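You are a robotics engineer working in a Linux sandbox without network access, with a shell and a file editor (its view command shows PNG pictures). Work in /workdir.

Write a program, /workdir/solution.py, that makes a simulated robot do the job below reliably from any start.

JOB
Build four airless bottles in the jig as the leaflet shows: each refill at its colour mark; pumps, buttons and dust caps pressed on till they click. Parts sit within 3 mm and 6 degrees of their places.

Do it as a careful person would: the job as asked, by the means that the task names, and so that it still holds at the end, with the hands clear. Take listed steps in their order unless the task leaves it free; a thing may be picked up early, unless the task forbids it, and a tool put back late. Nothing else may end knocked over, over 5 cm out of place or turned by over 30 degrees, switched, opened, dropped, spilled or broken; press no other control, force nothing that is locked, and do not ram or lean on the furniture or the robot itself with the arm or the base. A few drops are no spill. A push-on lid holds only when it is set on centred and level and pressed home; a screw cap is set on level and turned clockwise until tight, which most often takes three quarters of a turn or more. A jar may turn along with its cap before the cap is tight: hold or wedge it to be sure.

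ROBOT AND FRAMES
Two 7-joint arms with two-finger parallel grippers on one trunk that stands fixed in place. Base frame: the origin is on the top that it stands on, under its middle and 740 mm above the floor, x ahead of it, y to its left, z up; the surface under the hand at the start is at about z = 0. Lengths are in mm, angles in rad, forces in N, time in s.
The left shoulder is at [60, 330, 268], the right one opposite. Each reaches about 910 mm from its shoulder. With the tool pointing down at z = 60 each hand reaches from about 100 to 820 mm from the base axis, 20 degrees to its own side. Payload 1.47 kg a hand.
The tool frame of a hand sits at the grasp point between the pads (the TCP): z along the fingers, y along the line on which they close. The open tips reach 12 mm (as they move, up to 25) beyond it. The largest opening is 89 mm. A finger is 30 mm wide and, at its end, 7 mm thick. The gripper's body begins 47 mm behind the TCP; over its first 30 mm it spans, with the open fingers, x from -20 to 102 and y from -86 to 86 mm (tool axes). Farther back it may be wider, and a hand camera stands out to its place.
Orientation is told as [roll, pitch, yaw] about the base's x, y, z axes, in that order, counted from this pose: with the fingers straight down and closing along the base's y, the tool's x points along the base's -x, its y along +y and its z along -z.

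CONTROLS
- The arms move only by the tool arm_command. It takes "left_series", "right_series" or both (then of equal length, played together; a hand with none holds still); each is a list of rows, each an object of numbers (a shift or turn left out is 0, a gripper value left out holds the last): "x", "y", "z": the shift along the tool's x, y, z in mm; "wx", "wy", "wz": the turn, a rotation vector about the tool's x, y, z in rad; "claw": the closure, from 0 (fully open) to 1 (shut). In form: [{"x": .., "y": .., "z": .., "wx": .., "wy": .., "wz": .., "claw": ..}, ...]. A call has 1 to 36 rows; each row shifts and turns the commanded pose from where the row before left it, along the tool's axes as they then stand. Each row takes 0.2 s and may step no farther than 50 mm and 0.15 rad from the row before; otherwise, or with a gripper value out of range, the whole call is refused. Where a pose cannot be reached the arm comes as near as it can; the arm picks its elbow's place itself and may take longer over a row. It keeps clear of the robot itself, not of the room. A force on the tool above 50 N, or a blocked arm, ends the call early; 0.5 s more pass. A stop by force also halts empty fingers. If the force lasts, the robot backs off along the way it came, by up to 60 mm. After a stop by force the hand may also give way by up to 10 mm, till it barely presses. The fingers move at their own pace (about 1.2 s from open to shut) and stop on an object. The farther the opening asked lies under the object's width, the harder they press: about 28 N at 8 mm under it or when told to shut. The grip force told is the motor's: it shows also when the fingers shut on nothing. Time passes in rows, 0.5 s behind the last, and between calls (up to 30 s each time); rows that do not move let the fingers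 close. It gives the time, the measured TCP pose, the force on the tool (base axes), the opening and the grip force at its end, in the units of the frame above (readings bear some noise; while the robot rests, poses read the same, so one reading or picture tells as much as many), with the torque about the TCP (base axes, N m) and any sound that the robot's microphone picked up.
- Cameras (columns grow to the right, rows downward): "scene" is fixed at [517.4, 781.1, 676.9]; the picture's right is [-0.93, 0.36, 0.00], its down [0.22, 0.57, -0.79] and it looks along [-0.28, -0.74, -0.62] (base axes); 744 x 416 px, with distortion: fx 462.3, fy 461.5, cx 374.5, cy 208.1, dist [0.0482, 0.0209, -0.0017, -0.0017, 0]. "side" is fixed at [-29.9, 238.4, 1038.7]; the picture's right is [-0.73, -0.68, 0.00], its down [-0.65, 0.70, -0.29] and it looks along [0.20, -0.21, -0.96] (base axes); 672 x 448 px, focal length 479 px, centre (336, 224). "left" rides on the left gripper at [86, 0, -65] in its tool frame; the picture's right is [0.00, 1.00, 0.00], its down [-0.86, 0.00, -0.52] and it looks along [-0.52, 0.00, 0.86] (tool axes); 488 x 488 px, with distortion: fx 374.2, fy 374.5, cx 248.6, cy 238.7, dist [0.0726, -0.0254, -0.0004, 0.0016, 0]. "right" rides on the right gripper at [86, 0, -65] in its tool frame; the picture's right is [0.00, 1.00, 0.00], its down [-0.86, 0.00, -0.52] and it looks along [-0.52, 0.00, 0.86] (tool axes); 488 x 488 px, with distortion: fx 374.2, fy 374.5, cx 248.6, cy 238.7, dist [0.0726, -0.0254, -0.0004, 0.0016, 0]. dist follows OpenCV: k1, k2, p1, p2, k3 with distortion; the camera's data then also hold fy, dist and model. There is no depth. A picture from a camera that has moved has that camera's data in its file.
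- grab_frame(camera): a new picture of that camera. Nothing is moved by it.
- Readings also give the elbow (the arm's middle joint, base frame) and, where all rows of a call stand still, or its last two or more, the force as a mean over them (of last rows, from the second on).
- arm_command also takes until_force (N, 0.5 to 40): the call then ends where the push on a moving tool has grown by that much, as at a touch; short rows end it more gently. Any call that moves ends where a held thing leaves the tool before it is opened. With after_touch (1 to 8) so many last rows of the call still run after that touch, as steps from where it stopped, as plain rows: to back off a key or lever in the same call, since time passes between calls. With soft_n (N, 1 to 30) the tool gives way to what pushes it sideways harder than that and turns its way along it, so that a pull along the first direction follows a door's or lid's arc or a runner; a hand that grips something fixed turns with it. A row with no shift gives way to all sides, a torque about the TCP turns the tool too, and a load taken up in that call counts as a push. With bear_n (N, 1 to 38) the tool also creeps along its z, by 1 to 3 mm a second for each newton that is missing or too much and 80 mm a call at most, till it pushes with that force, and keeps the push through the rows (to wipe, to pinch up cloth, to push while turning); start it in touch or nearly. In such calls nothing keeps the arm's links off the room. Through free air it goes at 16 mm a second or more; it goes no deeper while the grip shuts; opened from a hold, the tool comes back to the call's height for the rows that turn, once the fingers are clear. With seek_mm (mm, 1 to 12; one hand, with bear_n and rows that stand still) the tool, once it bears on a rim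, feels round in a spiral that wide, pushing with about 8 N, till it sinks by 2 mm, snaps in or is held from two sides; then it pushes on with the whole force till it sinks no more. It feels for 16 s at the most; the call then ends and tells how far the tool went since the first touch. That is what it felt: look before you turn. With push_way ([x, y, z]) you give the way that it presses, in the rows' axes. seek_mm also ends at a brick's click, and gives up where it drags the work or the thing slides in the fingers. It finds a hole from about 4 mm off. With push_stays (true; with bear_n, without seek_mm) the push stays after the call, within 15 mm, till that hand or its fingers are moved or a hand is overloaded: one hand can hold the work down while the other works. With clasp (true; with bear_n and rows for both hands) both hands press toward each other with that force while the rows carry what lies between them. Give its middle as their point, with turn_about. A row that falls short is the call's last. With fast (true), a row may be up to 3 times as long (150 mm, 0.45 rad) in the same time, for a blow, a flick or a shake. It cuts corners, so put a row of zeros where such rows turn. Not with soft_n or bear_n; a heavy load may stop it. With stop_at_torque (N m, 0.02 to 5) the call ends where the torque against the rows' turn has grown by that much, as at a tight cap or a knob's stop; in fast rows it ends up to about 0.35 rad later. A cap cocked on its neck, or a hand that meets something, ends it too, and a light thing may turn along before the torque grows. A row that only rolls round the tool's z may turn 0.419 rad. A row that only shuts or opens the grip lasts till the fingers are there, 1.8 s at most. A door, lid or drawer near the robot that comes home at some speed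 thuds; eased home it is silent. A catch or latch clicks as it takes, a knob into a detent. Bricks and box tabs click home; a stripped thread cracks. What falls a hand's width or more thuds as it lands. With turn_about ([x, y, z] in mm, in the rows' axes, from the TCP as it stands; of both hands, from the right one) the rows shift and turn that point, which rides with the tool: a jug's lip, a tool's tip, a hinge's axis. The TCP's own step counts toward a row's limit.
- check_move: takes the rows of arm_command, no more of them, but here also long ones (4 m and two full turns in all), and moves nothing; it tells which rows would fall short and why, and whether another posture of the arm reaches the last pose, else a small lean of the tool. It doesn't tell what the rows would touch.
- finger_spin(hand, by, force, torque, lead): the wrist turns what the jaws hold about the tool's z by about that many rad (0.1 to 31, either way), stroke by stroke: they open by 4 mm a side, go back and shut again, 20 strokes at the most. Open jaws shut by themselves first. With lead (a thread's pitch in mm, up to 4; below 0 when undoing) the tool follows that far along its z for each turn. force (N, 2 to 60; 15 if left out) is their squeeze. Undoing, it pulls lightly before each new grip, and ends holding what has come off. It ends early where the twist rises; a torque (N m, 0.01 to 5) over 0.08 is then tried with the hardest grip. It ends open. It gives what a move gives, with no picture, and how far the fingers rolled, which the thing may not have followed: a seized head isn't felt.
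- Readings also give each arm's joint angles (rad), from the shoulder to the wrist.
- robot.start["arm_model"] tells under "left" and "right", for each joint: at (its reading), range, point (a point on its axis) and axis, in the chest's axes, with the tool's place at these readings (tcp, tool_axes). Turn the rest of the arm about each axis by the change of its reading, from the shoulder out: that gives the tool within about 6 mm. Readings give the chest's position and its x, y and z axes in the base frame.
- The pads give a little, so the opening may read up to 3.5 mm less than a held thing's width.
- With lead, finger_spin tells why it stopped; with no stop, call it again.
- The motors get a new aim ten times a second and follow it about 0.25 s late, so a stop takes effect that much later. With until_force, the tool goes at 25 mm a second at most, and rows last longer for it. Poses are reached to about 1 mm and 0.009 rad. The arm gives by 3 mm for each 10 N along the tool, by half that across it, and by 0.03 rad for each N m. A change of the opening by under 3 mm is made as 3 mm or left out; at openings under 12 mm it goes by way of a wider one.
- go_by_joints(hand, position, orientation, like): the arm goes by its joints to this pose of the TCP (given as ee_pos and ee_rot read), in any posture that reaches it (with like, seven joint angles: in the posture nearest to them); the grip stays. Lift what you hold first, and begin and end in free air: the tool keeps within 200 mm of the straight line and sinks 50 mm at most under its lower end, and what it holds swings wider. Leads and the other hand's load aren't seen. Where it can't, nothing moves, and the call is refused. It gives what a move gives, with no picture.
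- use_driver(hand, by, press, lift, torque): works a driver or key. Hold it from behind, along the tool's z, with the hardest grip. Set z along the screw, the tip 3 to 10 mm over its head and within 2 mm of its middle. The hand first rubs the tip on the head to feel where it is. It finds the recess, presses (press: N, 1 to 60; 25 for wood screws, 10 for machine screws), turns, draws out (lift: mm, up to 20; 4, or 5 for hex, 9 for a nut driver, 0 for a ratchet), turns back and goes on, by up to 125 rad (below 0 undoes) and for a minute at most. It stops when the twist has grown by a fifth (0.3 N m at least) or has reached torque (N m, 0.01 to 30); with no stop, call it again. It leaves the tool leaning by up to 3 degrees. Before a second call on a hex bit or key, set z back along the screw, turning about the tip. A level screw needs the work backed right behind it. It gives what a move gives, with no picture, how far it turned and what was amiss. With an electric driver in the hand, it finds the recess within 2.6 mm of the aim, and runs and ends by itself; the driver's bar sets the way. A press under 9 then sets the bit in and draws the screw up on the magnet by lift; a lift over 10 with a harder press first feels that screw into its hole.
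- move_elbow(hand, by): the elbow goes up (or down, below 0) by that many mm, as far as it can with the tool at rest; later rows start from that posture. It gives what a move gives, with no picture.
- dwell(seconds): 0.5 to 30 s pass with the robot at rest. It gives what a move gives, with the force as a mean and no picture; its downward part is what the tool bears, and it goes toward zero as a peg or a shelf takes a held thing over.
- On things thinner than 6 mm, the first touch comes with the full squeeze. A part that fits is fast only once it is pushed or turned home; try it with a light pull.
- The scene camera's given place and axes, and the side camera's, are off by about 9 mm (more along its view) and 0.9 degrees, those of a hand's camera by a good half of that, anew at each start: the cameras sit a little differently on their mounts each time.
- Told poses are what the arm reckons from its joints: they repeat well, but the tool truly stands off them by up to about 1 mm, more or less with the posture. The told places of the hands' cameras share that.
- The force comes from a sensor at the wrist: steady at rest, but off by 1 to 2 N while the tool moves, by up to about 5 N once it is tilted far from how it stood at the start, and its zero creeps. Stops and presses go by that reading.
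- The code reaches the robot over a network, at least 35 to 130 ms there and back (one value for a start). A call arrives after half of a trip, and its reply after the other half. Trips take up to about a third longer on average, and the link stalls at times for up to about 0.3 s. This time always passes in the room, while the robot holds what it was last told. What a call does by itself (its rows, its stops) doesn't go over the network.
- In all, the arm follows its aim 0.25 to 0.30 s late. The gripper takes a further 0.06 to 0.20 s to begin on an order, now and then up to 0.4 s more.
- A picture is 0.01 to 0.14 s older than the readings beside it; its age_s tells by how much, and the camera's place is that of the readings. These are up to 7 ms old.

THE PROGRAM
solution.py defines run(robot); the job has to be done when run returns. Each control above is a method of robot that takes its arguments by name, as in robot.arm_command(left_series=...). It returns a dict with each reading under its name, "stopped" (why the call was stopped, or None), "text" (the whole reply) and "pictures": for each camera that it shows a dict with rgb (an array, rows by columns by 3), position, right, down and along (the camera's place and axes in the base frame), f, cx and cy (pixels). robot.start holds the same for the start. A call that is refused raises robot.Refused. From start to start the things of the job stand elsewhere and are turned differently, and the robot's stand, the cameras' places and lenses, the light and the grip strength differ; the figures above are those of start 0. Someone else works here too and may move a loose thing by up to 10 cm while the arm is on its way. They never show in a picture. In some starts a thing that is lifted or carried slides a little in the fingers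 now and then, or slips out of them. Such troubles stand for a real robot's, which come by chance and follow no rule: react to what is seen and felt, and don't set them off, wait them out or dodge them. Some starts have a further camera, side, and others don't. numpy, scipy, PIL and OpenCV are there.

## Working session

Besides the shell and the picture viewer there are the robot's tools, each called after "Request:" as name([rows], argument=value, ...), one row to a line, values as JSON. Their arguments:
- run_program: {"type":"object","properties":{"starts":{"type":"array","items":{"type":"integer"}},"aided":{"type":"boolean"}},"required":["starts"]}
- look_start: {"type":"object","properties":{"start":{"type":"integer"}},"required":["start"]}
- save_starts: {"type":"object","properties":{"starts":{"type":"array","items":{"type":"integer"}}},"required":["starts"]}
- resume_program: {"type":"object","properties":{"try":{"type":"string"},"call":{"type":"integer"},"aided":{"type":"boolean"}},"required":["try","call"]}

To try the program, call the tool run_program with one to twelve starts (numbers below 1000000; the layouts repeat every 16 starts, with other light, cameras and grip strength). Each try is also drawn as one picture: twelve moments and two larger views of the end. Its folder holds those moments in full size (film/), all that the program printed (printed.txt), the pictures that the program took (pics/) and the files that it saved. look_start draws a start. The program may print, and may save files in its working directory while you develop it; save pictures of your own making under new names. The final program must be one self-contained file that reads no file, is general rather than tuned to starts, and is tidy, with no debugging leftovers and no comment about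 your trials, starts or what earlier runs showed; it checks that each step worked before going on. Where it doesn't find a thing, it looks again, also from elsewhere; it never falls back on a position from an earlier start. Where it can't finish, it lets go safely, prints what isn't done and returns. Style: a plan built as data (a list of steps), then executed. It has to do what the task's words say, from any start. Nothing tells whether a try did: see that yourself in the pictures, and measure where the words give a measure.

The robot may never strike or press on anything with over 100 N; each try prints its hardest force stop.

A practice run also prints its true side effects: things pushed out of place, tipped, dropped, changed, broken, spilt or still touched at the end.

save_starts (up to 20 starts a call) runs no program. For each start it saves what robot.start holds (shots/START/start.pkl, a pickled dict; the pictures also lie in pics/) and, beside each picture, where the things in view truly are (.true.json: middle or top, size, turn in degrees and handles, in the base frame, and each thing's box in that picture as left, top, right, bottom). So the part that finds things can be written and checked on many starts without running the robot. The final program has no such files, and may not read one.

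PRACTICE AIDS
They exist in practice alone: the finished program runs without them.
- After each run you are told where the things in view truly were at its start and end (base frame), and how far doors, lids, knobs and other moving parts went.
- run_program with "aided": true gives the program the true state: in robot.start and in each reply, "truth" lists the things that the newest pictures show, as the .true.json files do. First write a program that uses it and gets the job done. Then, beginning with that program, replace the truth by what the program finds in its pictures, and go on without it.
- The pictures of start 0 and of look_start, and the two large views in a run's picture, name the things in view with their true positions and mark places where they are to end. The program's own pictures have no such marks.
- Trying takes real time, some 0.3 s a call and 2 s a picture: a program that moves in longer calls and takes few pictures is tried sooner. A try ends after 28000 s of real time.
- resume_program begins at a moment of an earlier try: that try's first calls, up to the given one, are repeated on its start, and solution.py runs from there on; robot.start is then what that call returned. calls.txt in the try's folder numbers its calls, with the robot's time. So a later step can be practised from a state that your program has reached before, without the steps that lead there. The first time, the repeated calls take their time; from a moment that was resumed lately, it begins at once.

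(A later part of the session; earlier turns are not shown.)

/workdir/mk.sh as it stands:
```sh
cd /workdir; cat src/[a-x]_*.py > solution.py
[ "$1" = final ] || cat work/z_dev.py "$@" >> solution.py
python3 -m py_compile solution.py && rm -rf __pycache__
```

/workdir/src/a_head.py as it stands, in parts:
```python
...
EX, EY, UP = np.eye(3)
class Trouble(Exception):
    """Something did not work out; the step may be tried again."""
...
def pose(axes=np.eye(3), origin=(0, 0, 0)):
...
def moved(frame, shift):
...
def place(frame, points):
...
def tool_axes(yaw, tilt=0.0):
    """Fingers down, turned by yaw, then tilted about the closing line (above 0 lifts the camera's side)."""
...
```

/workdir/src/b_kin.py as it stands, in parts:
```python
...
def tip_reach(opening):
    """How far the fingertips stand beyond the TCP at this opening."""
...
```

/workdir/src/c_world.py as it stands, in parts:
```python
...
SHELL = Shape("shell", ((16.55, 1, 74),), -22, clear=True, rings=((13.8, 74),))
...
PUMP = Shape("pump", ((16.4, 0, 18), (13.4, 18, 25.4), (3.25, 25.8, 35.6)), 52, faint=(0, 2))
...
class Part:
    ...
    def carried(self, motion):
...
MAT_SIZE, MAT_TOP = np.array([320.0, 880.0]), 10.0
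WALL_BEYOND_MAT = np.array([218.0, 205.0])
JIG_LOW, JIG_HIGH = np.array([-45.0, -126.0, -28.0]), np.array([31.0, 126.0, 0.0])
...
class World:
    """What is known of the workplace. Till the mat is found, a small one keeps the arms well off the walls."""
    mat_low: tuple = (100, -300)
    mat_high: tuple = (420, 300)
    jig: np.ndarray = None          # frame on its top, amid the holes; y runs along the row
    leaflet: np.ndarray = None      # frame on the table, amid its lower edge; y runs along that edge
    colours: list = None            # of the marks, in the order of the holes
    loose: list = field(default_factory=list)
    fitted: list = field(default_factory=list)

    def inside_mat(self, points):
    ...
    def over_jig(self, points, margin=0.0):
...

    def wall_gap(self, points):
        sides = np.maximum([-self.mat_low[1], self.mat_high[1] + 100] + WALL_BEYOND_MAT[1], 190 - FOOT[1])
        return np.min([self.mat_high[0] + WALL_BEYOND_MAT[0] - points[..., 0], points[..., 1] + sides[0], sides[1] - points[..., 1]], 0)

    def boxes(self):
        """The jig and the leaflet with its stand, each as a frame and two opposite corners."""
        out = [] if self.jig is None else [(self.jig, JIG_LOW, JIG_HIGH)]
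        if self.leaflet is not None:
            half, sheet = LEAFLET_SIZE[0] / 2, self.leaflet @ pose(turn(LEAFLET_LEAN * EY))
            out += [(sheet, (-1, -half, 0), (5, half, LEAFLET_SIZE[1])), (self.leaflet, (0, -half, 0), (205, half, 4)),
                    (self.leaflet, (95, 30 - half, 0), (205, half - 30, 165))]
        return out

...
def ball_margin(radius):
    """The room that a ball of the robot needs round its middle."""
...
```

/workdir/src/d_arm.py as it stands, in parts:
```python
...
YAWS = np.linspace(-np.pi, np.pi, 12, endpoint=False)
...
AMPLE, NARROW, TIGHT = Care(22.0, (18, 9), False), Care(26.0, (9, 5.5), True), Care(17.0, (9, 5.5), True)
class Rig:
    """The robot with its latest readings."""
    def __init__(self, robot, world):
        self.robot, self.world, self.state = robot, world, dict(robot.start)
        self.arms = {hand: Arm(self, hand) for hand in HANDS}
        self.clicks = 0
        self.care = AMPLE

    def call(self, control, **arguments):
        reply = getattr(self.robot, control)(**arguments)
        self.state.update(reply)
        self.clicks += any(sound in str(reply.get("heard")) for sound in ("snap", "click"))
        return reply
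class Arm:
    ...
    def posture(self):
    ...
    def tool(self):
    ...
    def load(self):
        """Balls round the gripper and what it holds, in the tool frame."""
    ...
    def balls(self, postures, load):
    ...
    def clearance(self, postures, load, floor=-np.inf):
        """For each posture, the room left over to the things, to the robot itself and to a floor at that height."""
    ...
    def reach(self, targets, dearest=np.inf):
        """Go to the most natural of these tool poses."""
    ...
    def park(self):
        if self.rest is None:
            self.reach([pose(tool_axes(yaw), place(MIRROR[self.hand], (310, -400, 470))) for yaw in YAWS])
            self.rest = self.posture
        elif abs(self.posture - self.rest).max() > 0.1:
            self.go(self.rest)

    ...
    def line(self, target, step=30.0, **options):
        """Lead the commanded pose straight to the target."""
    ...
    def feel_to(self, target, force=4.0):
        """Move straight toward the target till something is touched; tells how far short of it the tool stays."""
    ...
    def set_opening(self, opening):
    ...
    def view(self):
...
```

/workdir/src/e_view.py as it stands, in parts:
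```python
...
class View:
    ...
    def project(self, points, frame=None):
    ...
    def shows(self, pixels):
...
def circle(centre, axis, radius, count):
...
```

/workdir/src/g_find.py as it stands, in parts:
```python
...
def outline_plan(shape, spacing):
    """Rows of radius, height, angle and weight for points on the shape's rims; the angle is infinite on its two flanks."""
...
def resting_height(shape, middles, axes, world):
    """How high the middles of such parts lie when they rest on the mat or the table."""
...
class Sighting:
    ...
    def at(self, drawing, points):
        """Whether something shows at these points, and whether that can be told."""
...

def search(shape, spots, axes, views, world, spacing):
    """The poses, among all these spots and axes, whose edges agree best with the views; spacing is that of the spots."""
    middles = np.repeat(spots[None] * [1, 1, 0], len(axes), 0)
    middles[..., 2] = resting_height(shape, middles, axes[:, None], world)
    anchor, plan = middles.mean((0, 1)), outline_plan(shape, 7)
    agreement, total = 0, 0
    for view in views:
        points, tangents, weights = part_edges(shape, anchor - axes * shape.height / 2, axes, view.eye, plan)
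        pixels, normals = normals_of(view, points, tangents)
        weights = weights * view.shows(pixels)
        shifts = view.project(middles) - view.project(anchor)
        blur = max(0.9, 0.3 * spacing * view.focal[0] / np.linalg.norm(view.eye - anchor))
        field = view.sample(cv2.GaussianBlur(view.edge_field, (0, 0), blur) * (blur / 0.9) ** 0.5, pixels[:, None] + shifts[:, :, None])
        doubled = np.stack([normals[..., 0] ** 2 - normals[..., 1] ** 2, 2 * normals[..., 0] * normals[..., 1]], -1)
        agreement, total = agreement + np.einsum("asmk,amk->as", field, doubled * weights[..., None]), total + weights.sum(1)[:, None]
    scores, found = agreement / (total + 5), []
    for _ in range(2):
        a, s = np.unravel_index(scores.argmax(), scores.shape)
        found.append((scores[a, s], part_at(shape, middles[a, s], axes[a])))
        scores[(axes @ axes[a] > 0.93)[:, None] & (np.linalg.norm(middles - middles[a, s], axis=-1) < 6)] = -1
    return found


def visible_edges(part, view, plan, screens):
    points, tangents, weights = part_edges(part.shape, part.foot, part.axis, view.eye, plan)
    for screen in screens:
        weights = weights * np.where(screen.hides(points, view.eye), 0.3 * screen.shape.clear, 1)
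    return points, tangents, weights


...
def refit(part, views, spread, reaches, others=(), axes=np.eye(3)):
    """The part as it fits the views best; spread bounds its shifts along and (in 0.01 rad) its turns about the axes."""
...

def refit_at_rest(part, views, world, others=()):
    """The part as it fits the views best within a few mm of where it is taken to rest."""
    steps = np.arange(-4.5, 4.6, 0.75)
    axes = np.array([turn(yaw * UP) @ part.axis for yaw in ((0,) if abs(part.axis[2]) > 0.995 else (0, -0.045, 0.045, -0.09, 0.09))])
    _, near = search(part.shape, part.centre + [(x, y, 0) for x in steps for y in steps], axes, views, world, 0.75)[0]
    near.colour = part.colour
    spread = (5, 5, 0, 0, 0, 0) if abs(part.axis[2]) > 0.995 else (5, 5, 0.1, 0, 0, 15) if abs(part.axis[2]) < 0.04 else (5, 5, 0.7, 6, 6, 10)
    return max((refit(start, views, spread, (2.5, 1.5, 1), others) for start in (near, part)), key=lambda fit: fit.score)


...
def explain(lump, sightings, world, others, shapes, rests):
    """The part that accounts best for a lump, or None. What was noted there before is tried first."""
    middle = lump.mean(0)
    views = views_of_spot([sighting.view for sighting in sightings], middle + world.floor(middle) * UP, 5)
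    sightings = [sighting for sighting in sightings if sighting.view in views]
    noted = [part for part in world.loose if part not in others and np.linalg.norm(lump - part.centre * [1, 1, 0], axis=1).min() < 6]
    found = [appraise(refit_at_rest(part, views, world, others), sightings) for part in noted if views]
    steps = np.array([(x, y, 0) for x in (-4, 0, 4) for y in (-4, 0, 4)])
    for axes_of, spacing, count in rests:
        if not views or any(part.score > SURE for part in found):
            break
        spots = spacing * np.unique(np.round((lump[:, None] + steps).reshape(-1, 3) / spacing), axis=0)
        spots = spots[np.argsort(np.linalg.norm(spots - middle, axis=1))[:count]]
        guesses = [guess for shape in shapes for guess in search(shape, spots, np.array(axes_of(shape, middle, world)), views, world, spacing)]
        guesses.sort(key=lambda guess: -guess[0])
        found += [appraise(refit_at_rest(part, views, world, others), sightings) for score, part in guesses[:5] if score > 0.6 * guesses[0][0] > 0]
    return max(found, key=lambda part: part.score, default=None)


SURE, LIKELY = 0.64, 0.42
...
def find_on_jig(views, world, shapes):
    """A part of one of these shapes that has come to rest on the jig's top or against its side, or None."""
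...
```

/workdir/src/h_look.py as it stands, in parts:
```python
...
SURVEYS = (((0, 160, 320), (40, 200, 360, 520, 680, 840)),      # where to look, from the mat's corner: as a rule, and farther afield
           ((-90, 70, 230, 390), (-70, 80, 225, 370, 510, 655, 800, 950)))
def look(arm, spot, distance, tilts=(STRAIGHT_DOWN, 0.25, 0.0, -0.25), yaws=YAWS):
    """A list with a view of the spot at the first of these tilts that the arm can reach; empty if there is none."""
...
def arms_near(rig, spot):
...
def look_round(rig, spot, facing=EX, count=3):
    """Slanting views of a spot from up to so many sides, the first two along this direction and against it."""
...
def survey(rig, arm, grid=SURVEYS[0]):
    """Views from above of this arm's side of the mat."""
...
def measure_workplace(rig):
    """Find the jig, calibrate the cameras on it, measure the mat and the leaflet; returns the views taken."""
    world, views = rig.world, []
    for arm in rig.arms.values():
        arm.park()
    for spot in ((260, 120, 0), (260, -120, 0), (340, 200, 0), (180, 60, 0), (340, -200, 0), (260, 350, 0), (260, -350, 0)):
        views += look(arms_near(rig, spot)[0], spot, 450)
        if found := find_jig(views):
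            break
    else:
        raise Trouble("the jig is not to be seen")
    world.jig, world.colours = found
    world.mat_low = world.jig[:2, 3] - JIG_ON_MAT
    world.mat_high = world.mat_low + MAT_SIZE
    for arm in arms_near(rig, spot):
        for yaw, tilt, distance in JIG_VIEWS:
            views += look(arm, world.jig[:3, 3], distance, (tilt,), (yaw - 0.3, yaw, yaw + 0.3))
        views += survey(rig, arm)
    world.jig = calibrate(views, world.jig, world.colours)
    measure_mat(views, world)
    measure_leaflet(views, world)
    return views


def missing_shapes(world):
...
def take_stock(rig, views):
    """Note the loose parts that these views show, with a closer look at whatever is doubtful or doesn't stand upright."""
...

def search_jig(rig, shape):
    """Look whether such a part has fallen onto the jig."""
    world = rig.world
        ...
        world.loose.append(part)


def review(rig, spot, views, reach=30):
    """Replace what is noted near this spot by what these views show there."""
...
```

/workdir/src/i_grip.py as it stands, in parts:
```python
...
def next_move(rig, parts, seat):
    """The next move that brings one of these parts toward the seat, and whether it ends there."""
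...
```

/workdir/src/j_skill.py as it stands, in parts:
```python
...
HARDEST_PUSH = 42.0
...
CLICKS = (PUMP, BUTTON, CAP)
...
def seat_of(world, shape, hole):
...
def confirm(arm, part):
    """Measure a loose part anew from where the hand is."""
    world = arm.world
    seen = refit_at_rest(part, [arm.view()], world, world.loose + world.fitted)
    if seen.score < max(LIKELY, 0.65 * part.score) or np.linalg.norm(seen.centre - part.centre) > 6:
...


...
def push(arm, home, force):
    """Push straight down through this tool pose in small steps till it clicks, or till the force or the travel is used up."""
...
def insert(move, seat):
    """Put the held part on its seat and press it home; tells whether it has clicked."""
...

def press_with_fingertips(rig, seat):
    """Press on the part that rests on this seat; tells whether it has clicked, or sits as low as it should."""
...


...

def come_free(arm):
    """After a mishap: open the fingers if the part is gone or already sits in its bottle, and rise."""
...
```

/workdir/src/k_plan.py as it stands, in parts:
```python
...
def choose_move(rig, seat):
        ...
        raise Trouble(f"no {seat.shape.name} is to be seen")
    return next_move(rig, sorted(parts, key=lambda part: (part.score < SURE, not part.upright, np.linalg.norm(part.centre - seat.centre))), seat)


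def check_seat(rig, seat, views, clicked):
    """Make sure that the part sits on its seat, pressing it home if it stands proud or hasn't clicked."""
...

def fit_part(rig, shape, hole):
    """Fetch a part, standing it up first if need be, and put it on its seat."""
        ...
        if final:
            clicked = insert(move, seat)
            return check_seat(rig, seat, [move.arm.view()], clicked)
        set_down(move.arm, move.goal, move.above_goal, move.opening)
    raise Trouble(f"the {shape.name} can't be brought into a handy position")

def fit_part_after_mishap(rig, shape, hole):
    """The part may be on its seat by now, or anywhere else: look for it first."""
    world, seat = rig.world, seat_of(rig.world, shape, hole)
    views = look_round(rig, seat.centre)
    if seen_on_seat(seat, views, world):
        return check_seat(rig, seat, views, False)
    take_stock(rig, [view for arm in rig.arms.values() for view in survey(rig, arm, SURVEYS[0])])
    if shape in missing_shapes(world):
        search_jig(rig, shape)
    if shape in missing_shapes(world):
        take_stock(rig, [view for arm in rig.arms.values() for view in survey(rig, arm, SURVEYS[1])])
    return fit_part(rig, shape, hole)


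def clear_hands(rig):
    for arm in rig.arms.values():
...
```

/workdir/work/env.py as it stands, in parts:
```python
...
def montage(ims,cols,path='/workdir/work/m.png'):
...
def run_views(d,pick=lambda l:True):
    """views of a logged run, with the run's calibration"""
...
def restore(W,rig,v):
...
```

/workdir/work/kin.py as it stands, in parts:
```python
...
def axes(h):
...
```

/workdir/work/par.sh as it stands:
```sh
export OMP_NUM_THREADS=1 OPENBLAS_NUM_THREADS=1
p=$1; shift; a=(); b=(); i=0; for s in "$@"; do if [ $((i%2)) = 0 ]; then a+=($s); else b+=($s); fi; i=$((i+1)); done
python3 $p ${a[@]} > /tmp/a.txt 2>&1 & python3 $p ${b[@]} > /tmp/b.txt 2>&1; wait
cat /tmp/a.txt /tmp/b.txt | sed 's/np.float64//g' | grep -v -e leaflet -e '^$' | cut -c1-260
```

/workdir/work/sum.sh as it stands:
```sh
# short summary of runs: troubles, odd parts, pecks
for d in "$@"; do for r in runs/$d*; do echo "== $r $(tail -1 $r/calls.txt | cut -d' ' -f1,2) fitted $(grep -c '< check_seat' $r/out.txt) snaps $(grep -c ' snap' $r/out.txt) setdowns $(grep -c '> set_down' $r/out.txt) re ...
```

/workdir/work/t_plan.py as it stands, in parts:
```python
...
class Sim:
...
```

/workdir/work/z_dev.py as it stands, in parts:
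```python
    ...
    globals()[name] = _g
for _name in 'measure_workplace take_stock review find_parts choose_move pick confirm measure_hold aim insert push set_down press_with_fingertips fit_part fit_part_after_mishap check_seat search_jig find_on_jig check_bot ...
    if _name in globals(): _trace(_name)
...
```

View /workdir/work/m.png

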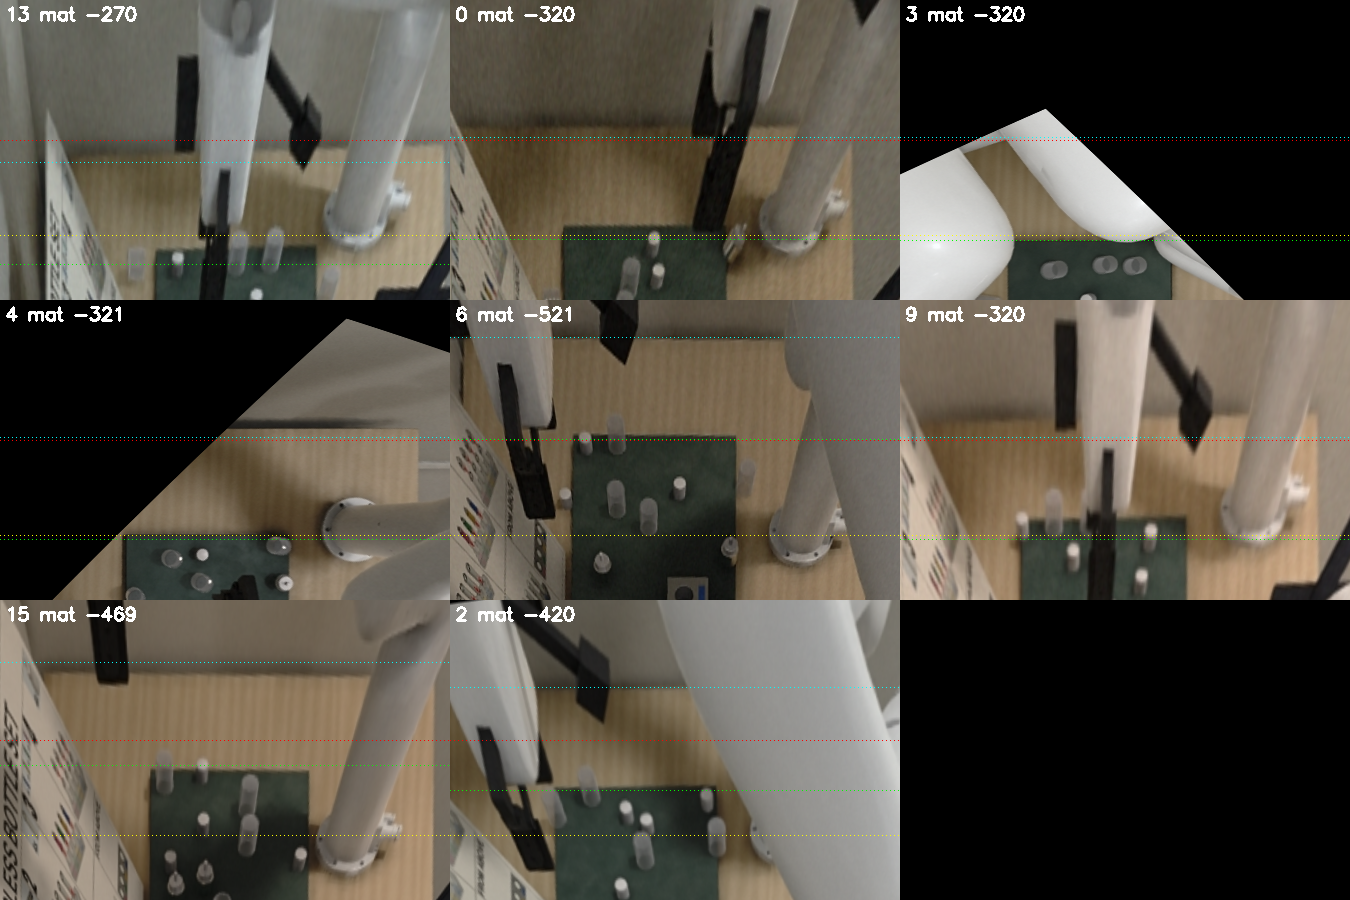

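```bash
cd /workdir; python3 - <<'E'
p='/workdir/src/c_world.py'; s=open(p).read()
old=s[s.index("    def wall_gap"):s.index("    def boxes")]
new='''    def wall_gap(self, points):
        x, y = points[..., 0], points[..., 1]
        return np.min([self.mat_high[0] - x, y - self.mat_low[1], self.mat_high[1] - y], 0, ) if False else np.min(
            [self.mat_high[0] + WALL_AHEAD - x, y - self.mat_low[1] + WALL_RIGHT, self.mat_high[1] + FREE_LEFT - y], 0)

'''
new='''    def wall_gap(self, points):
        x, y = points[..., 0], points[..., 1]
        return np.min([self.mat_high[0] + ROOM_AHEAD - x, y - self.mat_low[1] + ROOM_RIGHT, self.mat_high[1] + ROOM_LEFT - y], 0)

'''
s=s.replace(old,new).replace("WALL_BEYOND_MAT = np.array([218.0, 205.0])","ROOM_AHEAD, ROOM_RIGHT, ROOM_LEFT = 218.0, 205.0, 305.0     # free beyond the mat's edges")
s=s.replace("mat_low: tuple = (100, -300)","mat_low: tuple = (100, -265)")
open(p,'w').write(s)
p='/workdir/src/d_arm.py'; s=open(p).read()
s=s.replace("(310, -400, 470)","(310, -345, 470)"); open(p,'w').write(s)
E
grep -n "WALL_BEYOND" src/*.py; python3 - <<'E'
import sys; sys.argv=['x','none']
exec(open('/workdir/work/t_plan.py').read())
for s in range(16):
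    st=pickle.load(open(f'/workdir/shots/{s}/start.pkl','rb')); W=World(); rig=Rig(Sim(st),W); a=rig.arms['right']
    c,r,l=a.balls(a.posture,a.load()); y0=(c[0,:,1]-r).min(); c0=a.clearance(a.posture,a.load())
    try:
        for b in rig.arms.values(): b.park()
    except NoWay as e: print(e)
    c,r,l=a.balls(a.posture,a.load())
    m=pickle.load(open(f'/workdir/work/cache{s}.pkl','rb'))[0][0].round() if s!=14 else None
    print(s,m,'start ymin',y0.round(),c0.round(),'park ymin',(c[0,:,1]-r).min().round(),a.posture.round(1))
E
```

```text
0 [ 188. -320.] start ymin -517.0 [-59.] park ymin -427.0 [-0.2 -0.6  0.1  1.9  0.1  1.9 -2.2]
1 [ 188. -520.] start ymin -568.0 [-102.] park ymin -425.0 [-0.6 -0.7  0.3  1.9  0.2  1.9  2.3]
2 [ 187. -420.] start ymin -592.0 [-134.] park ymin -428.0 [-0.2 -0.6  0.1  1.9  0.1  1.9  2.5]
3 [ 187. -320.] start ymin -499.0 [-41.] park ymin -427.0 [-0.2 -0.6  0.1  1.9  0.1  1.9 -2.2]
4 [ 189. -321.] start ymin -522.0 [-64.] park ymin -427.0 [-0.2 -0.6  0.1  1.9  0.1  1.9 -2.2]
5 [ 188. -320.] start ymin -480.0 [-22.] park ymin -427.0 [-0.2 -0.6  0.1  1.9  0.1  1.9 -2.2]
6 [ 189. -521.] start ymin -465.0 [1.] park ymin -436.0 [-0.9 -0.7  0.4  1.9  0.3  2.   2.6]
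7 [ 189. -419.] start ymin -446.0 [20.] park ymin -436.0 [-0.9 -0.7  0.4  1.9  0.3  1.9  2.7]
8 [ 138. -370.] start ymin -445.0 [13.] park ymin -427.0 [-0.2 -0.6  0.1  1.9  0.1  1.9 -2.2]
9 [ 188. -320.] start ymin -476.0 [-18.] park ymin -427.0 [-0.2 -0.6  0.1  1.9  0.1  1.9 -2.2]
10 [ 188. -420.] start ymin -480.0 [-14.] park ymin -436.0 [-0.9 -0.7  0.4  1.9  0.3  2.   2.6]
11 [ 188. -420.] start ymin -510.0 [-52.] park ymin -427.0 [-0.2 -0.6  0.1  1.9  0.1  1.9 -2.2]
12 [ 188. -420.] start ymin -511.0 [-45.] park ymin -436.0 [-1.  -0.8  0.4  1.9  0.3  2.   2.6]
13 [ 137. -270.] start ymin -439.0 [19.] park ymin -427.0 [-0.2 -0.6  0.1  1.9  0.1  1.9 -2.2]
14 None start ymin -526.0 [-68.] park ymin -428.0 [-0.2 -0.6  0.1  1.9  0.1  1.9  2.5]
15 [ 138. -469.] start ymin -540.0 [-74.] park ymin -436.0 [-0.9 -0.7  0.4  1.9  0.3  1.9  2.7]
```

```bash
cd /workdir && python3 - <<'E'
exec(open('/workdir/work/env.py').read())
W,rig,V=run_views('027_start29',lambda l:l['n'] in (244,315)); ims=[]
W2,rig2,V2=run_views('027_start45',lambda l:'confirm' in l['stack'] and 235<l['n']<258)
for v,w,r in [(V[0],W,rig)]+[(v,W2,rig2) for v in V2]:
    restore(w,r,v); p=[p for p in w.loose if p.colour=='green'][0]; s=refit_at_rest(p,[v],w,w.loose+w.fitted)
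    print(v.n,p.centre,p.score,s.centre,s.score)
    im=v.rgb.copy(); pts,t,wt=visible_edges(p,v,outline_plan(p.shape,3),[])
    px=v.project(pts[wt>.15])
    for q,o in zip(px,v.shows(px)): cv2.circle(im,tuple(np.int32(q).tolist()),1,(255,0,0) if o else (0,0,255),-1)
    ims.append(im)
montage(ims,3)
E
```

```text
244 [ 98.32 413.09  12.95] 0.7743482691175819 [ 98.08 413.16  19.35] 0.8442647227352156
251 [198.95 545.42  23.07] 0.7848874341557859 [198.29 545.58  23.06] 0.8881144101504632
253 [198.29 545.58  23.06] 0.8881144101504632 [198.65 545.65  22.9 ] 0.8639377621921582
```

```bash
cd /workdir && python3 - <<'E'
p='/workdir/src/g_find.py'; s=open(p).read()
s=s.replace('''def search(shape, spots, axes, views, world, spacing):
    """The poses, among all these spots and axes, whose edges agree best with the views; spacing is that of the spots."""
    middles = np.repeat(spots[None] * [1, 1, 0], len(axes), 0)
    middles[..., 2] = resting_height(shape, middles, axes[:, None], world)
    anchor,''','''def search(shape, middles, axes, views, spacing):
    """The poses whose edges agree best with the views; for each axis there is a row of middles with this spacing."""
    anchor,''')
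s=s.replace('''def visible_edges(part''','''def search_at_rest(shape, spots, axes, views, world, spacing):
    middles = np.repeat(spots[None], len(axes), 0)
    middles[..., 2] = resting_height(shape, middles, axes[:, None], world)
    return search(shape, middles, axes, views, spacing)


def visible_edges(part''')
s=s.replace("def refit_at_rest(part, views, world, others=()):","def refit_at_rest(part, views, others):")
s=s.replace("_, near = search(part.shape, part.centre + [(x, y, 0) for x in steps for y in steps], axes, views, world, 0.75)[0]",
 "_, near = search(part.shape, part.centre + [[(x, y, 0) for x in steps for y in steps]] * len(axes), axes, views, 0.75)[0]")
s=s.replace("refit_at_rest(part, views, world, others)","refit_at_rest(part, views, others)")
s=s.replace("for guess in search(shape, spots, np.array","for guess in search_at_rest(shape, spots, np.array")
open(p,'w').write(s)

p='/workdir/src/j_skill.py'; s=open(p).read()
s=s.replace('''    world = arm.world
    seen = refit_at_rest(part, [arm.view()], world, world.loose + world.fitted)''','''    seen = refit_at_rest(part, [arm.view()], arm.world.loose + arm.world.fitted)''')
old=s[s.index("def press_with_fingertips"):s.index("def come_free")]
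new='''def press_home(rig, seat):
    """Feel for the part on this seat with the fingertips and press on it; tells whether it has clicked, or sits just as low as it should."""
    arm, clicks = arms_near(rig, seat.foot)[0], rig.clicks
    top = seat.at(seat.shape.bands[1][2] if seat.shape is PUMP else seat.shape.height)
    arm.reach([pose(tool_axes(yaw), top + 110 * UP) for yaw in YAWS])
    arm.set_opening({SHELL: 20, PUMP: 10}.get(seat.shape, 0))
    home = pose(arm.tool[:3, :3], top + tip_reach(arm.opening) * UP)
    if arm.feel_to(moved(home, 30 * UP)) < 2 and arm.feel_to(home) < 16:
        push(arm, home, HARDEST_PUSH if seat.shape in CLICKS else 12)
    height = arm.tool[2, 3] - home[2, 3]
    arm.line(moved(home, 85 * UP))
    return rig.clicks > clicks or -2 < height < (0.8 if seat.shape in CLICKS else 2)


'''
s=s.replace(old,new); open(p,'w').write(s)

p='/workdir/src/g_find.py'; s=open(p).read()
s+='''

def find_on_seat(seat, views, world):
    """The part that the views seem to show on this seat or a little above it, or None."""
    fits = [refit(seat.carried(pose(origin=rise * UP)), views, (1.5, 1.5, 1.5, 2 + rise, 2 + rise, 0), (2.5, 1.5, 1, 1), world.fitted) for rise in (0, 3, 6, 9, 13)]
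    best = max(fits, key=lambda part: part.score - 0.004 * abs(part.foot[2] - seat.foot[2]))
    return best if best.score > LIKELY else None
'''
open(p,'w').write(s)

p='/workdir/src/h_look.py'; s=open(p).read()
old=s[s.index("def search_jig"):s.index("def review")]
new='''def search_jig(rig, seat):
    """Look whether the part for this seat has fallen onto the jig, or sits askew on its bottle."""
    world = rig.world
    views = [view for y in (-70, 70) for view in look_round(rig, place(world.jig, (0, y, 15)), world.jig[:3, 0], 2)]
    views += [view for y in (-70, 70) for view in look(arms_near(rig, place(world.jig, (0, y, 0)))[0], place(world.jig, (0, y, 0)), 280)]
    perched = find_on_seat(seat, look_round(rig, seat.centre), world)
    if part := find_on_jig(views, world, [seat.shape]) or (perched and perched.foot[2] > seat.foot[2] + 2 and perched):
        world.loose.append(part)


'''
s=s.replace(old,new); open(p,'w').write(s)

p='/workdir/src/k_plan.py'; s=open(p).read()
old=s[s.index("def check_seat"):s.index("def fit_part(")]
new='''def check_seat(arm, seat):
    """Make sure of a part that hasn't clicked: by a look if none is due, and by touch if that leaves a doubt."""
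    part = seat.shape not in CLICKS and find_on_seat(seat, [arm.view()], arm.world)
    if not (part and part.foot[2] < seat.foot[2] + 2) and not press_home(arm.rig, seat):
        raise Trouble(f"the {seat.shape.name} is not home")


'''
s=s.replace(old,new)
s=s.replace('''            clicked = insert(move, seat)
            return check_seat(rig, seat, [move.arm.view()], clicked)
''','''            if not insert(move, seat):
                check_seat(move.arm, seat)
            rig.world.fitted.append(seat)
            return
''')
old=s[s.index("def fit_part_after_mishap"):s.index("def clear_hands")]
new='''def fit_part_after_mishap(rig, shape, hole):
    """The part may be on its seat by now, or anywhere else: look for it first."""
    world, seat = rig.world, seat_of(rig.world, shape, hole)
    take_stock(rig, [view for arm in rig.arms.values() for view in survey(rig, arm, SURVEYS[0])])
    if (shape in missing_shapes(world) or find_on_seat(seat, look_round(rig, seat.centre), world)) and press_home(rig, seat):
        world.fitted.append(seat)
        return
    if shape in missing_shapes(world):
        search_jig(rig, seat)
    if shape in missing_shapes(world):
        take_stock(rig, [view for arm in rig.arms.values() for view in survey(rig, arm, SURVEYS[1])])
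    fit_part(rig, shape, hole)


'''
s=s.replace(old,new)
s=s.replace('''    return next_move(rig, sorted(parts, key=lambda part: (part.score < SURE, not part.upright, np.linalg.norm(part.centre - seat.centre))), seat)''',
'''    parts = [part for part in parts if rig.world.over_jig(part.centre)] or parts
    return next_move(rig, sorted(parts, key=lambda part: (part.score < SURE, not part.upright, np.linalg.norm(part.centre - seat.centre))), seat)''')
open(p,'w').write(s)

p='/workdir/src/d_arm.py'; s=open(p).read()
s=s.replace('''        self.care = AMPLE

    def call''','''        self.care = AMPLE
        centres, radii, _ = self.arms["right"].balls(self.arms["right"].posture, self.arms["right"].load())
        free_to = (centres[0, :, 1] - ball_margin(radii)).min() - 2     # the wall can't be nearer than the arm stands
        world.mat_low = np.minimum(world.mat_low, (np.inf, free_to + ROOM_RIGHT))

    def call''')
open(p,'w').write(s)
p='/workdir/work/z_dev.py'; s=open(p).read()
s=s.replace("press_with_fingertips","press_home").replace("seen_on_seat","find_on_seat"); open(p,'w').write(s)
p='/workdir/work/sum.sh'; s=open(p).read()
s=s.replace("fitted $(grep -c '< check_seat' $r/out.txt)","fitted $(grep -cE '^.{13,15} < fit_part' $r/out.txt)").replace("|Error|","|Error|leant|"); open(p,'w').write(s)
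E
grep -n "Rig(" work/*.py | cut -c1-120 | head; cat work/t_find.py | head -30
```

```text
work/env.py:7:    rig=Rig(FakeRobot(L[0][2]),W); V=[]
work/env.py:47:    L,w,m=pickle.load(open(d+'/log.pkl','rb')); W=World(*w); rig=Rig(FakeRobot(L[0]['state']),W); V=[]
work/exp1b.py:3:    lo=mat0(robot.start['pictures']['scene']); W=World(lo,lo+MAT_SIZE); rig=Rig(robot,W); log=[]; out=op
work/survey.py:25:    lo=mat0(robot.start['pictures']['scene']); W=World(lo,lo+MAT_SIZE); rig=Rig(robot,W); log=[]
work/t_plan.py:11:    st=pickle.load(open(f'/workdir/shots/{s}/start.pkl','rb')); rig=Rig(Sim(st),W)
work/v3.py:4:    O=pickle.load(open(f'runs/{d}_start1/log.pkl','rb')); rig=Rig(FakeRobot(O[0][1]),W)
work/x1.py:4:    W=World(*w); rig=Rig(robot,W); out=[]
work/x2.py:16:    rig = Rig(robot, World()); W = rig.world
work/x3.py:16:    rig = Rig(robot, World()); W = rig.world
exec(open('/workdir/work/env.py').read())
import os
exec(os.environ.get('X',''))
NAME={'outer shell':SHELL,'serum refill':REFILL,'airless pump':PUMP,'push button':BUTTON,'dust cap':CAP}
for s in [int(a) for a in sys.argv[1:]] or STARTS:
    W,arms,V=setup(s); t=time.time(); F,rest=find_parts(V,W,[]); T=truth(s); err=[]; notes=[]
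    pickle.dump([(SHAPES.index(p.shape),p.foot,p.axis,p.colour,p.score) for p in F],open(f'/workdir/work/parts{s}.pkl','wb'))
    for q in T:
        p=min(F,key=lambda p:np.linalg.norm(p.centre-q['centre'])); d=p.centre-q['centre']
        if p.shape is not NAME[q['name']] or np.linalg.norm(d)>2.6 or abs(np.degrees(np.arccos(abs(p.axis[2])))-q['tilt'])>5: notes.append(f"BAD {q['name'].split()[1]}{np.int32(q['centre'])} t{q['tilt']}"+(f" got {p.shape.name} {d.round(1)} {p.score:.2f}" if np.linalg.norm(d)<20 else ' missed'))
    print(s,''.join(str(sum(p.shape is x for p in F)) for x in SHAPES),*[f"{100*min([p.score for p in F if p.shape is x]+[9]):.0f}" for x in SHAPES],'rest',*[np.int32([*l.mean(0)[:2],len(l)]) for l in rest],*notes,"odd",*[f"{p.shape.name[:3]}{np.int32(p.centre[:2])}{p.axis.round(1)}" for p in F if p.shape.plain and not p.upright])
```

```bash
cd /workdir && python3 - <<'E'
p='/workdir/src/d_arm.py'; s=open(p).read()
i=s.index('        centres, radii, _ = self.arms["right"]'); j=s.index("\n    def call")
s=s[:i]+s[j:]; open(p,'w').write(s)
p='/workdir/src/h_look.py'; s=open(p).read()
s=s.replace('''    world, views = rig.world, []
    for arm in rig.arms.values():
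        arm.park()
''','''    world, views, right = rig.world, [], rig.arms["right"]
    centres, radii, _ = right.balls(right.posture, right.load())
    free_to = (centres[0, :, 1] - ball_margin(radii)).min() - 2     # the wall can't be nearer than the arm stands
    world.mat_low = np.minimum(world.mat_low, (np.inf, free_to + ROOM_RIGHT))
    for arm in rig.arms.values():
        arm.park()
''')
open(p,'w').write(s)
E
bash mk.sh; bash work/par.sh work/t_find.py 0 1 2 3 4 5 6 7 8 9 10 11 12 13 15 | cut -c1-170;  bash work/par.sh work/t_plan.py 13 0 9 5
```

```text
0 44444 66 78 72 82 73 rest odd dus[ 528 -157][1. 0. 0.]
2 44444 74 81 73 80 71 rest odd
4 44444 71 76 73 80 83 rest [ 557 -497   40] odd but[ 527 -125][ 1.  -0.2 -0. ]
6 44444 68 79 73 83 78 rest [517 140  45] odd
8 44444 79 78 76 79 68 rest [306  -4  71] odd dus[106 -48][-1. -0. -0.]
10 44444 75 78 73 85 80 rest [ 526 -218   61] odd but[ 176 -365][-0.5 -0.   0.9]
12 44444 64 77 77 87 79 rest odd
15 44444 76 80 75 69 71 rest [133  16  83] [183  -3  49] odd
1 44444 62 79 71 84 67 rest odd
3 44444 67 79 72 85 61 rest odd dus[ 540 -195][ 1.  -0.1  0. ]
5 44444 63 82 74 83 67 rest odd dus[ 538 -155][ 1.  -0.2 -0. ] dus[ 164 -127][-1.  0. -0.]
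7 44444 70 70 75 81 76 rest [250  23  28] odd but[ 531 -309][1. 0. 0.]
9 44444 63 82 73 82 74 rest odd dus[167  50][-0.3 -0.1  0.9] she[131 232][-1.  -0.2 -0. ]
11 44444 66 81 75 85 70 rest [196 240  58] [349  59  39] odd dus[ 161 -283][-1. -0. -0.] dus[ 533 -288][ 1. -0.  0.]
13 44444 74 74 73 71 70 rest [300  76  34] [ 446 -230   57] odd dus[ 495 -230][ 1.  -0.1  0. ]
13 l refill[ 97 412  13][-1.  -0.1  0. ] lay p120 o9 43s
13 l refill[278 542  23][-1. -0.  0.] up0 p54 o18 1s
13 r dust cap[ 495 -230   16][ 1.  -0.1  0. ] up23 p69 o18 3s
9 r shell[131 232  16][1.  0.2 0. ] up0 p60 o18 2s
0 l refill[138 419  13][-1.  0.  0.] lay p90 o18 6s
0 l refill[377 316  23][ 0.5 -0.9  0. ] up0 p54 o18 1s
0 r pump[ 174 -269   23][-0.4  0.   0.9] seat p23 o18 12s
0 r dust cap[ 528 -157   16][1. 0. 0.] up0 p60 o18 2s
5 l refill[555 358  13][ 1. -0.  0.] lay p90 o9 4s
5 l refill[424 109  23][ 0.5 -0.9  0. ] up0 p54 o18 1s
5 l dust cap[ 164 -127   16][-1.  0. -0.] up0 p54 o18 1s
5 r dust cap[ 538 -155   16][ 1.  -0.2 -0. ] up0 p60 o18 2s
```

```bash
cd /workdir; awk '/^\[ 23[0-9]|^\[ 24[0-9]|^\[ 25[0-9]/' runs/027_start45/out.txt | grep -v find_parts | cut -c1-210 | tail -42
```

```text
[ 230  369.3]       . l 3  [124.7 437.8  79.6] F [ 0.2  0.5 -0.2] w 34.6   
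[ 230  369.3]   > confirm left refill[ 97.  413.2  15.2][-1.   -0.06  0.  ]green(0.85)
[ 231  369.3]   < confirm None refill[ 96.8 412.9  15.2][-1.   -0.06  0.  ]green(0.86) 0.1s
[ 232  370.3]       . l 1  [124.5 435.3  74.3] F [-0.2  0.8 -0.1] w 34.6   
[ 233  375.1]       . l 21 {'until_force': 4.0} [123.1 421.5  36.4] F [0.1 0.9 0.2] w 34.6   
[ 234  376.5]       . l 1  [123.  421.5  36.3] F [0.  0.9 0.2] w 25.9   
[ 235  378.2]       . l 6  [122.4 463.7 140.8] F [-0.3  0.5 -0.9] w 25.9   
[ 235  378.2]  < pick None  0.3s
[ 235  378.2]  > set_down left refill[198.5 542.4  23. ][-1. -0.  0.](0.00) [-0.4  -0.22 -0.25  2.53 -0.37  1.29  2.7 ] 35.10
[ 236  379.6]   > measure_hold left
[ 237  379.6]   < measure_hold [0. 0. 0.] refill[10.9 -0.  33.4][ 0.85 -0.    0.52]green(0.85) 0.2s
[ 238  381.4]       . l 5  [224.7 542.9  59.8] F [ 0.   0.7 -0.4] w 25.9   
[ 239  383.7]       . l 12 {'until_force': 3} [225.5 542.4  47.4] F [ 0.3  0.5 -0.4] w 25.9  stopped in row 9 (left hand): the force on the tool changed by as much as was asked; the commanded pose now li 
[ 240  384.7]       . l 1  [225.5 542.4  47.3] F [ 0.3  0.5 -0.6] w 34.9   
[ 241  386.3]       . l 5  [225.1 541.6 142.7] F [ 0.1  0.3 -0.2] w 34.9   
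[ 241  386.3]   > look_round  [198.97 542.26  24.39] [-1. -0. -0.]
[ 248  396.1]   < look_round []  0.2s
[ 248  396.1]   > review  [198.97 542.26  24.39] []
[ 248  396.1]   < review None [refill[199.  545.4  23.1][-1.   -0.01 -0.  ]green(0.78)] 0.4s
[ 248  396.1]  < set_down None  0.9s
[ 248  396.1]  > choose_move  refill[239.1 201.   59.6]green(0.00)
[ 248  396.1]  < choose_move [Move(left refill[199.  545.4  23.1][-1.   -0.01 -0.  ]green(0.78) -> refill[246.5 478.4  49.6](0.00) pitch 46 open 44.1 toolz [ 0.7   0.   -0.71]) False]  0.7s
[ 248  396.1]  > pick Move(left refill[199.  545.4  23.1][-1.   -0.01 -0.  ]green(0.78) -> refill[246.5 478.4  49.6](0.00) pitch 46 open 44.1 toolz [ 0.7   0.   -0.71])
[ 250  400.4]       . l 1  [208.6 545.1 134.4] F [-0.2 -0.1 -0.3] w 43.5   
[ 250  400.4]   > confirm left refill[199.  545.4  23.1][-1.   -0.01 -0.  ]green(0.78)
[ 251  400.4]   < confirm None refill[198.3 545.6  23.1][-1.   -0.01 -0.  ]green(0.89) 0.1s
[ 252  401.5]       . l 2  [207.8 545.8  84.1] F [ 0.   0.  -0.7] w 43.5   
[ 252  401.5]   > confirm left refill[198.3 545.6  23.1][-1.   -0.01 -0.  ]green(0.89)
[ 253  401.5]   < confirm None refill[198.7 545.6  22.9][-1.   -0.01 -0.  ]green(0.86) 0.1s
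[ 254  402.4]       . l 1  [208.2 545.5  79.7] F [-0.2 -0.3 -0.7] w 43.5   
[ 255  407.2]       . l 21 {'until_force': 4.0} [208.8 545.4  38.9] F [-0.1 -0.1 -0.7] w 43.5   
[ 256  408.6]       . l 1  [208.8 545.4  38.9] F [-0.4  0.1 -0.6] w 25.6   
[ 257  410.2]       . l 5  [208.7 544.8 134.1] F [-0.2 -0.4 -1.1] w 25.6   
[ 257  410.2]  < pick None  0.2s
[ 257  410.2]  > set_down left refill[246.5 478.4  49.6](0.00) [-1.77 -0.02  0.7   2.43  0.37  1.48 -2.82] 44.10
[ 258  412.3]       . l 0  [247.1 535.8 175.6] F [-0.1  0.  -0.3] w 16.6 thud stopped (left hand): the held thing left the tool; the commanded pose is now the measured one 
[ 258  412.3]  ! set_down Trouble the left arm was stopped (left hand): the held thing left the tool; the commanded pose is now the measured one 
[ 258  412.3] ! fit_part Trouble the left arm was stopped (left hand): the held thing left the tool; the commanded pose is now the measured one 
[ 259  413.5]       . l 1  [247.2 535.6 175.6] F [-0.1 -0.2 -0.3] w 31.7   
```

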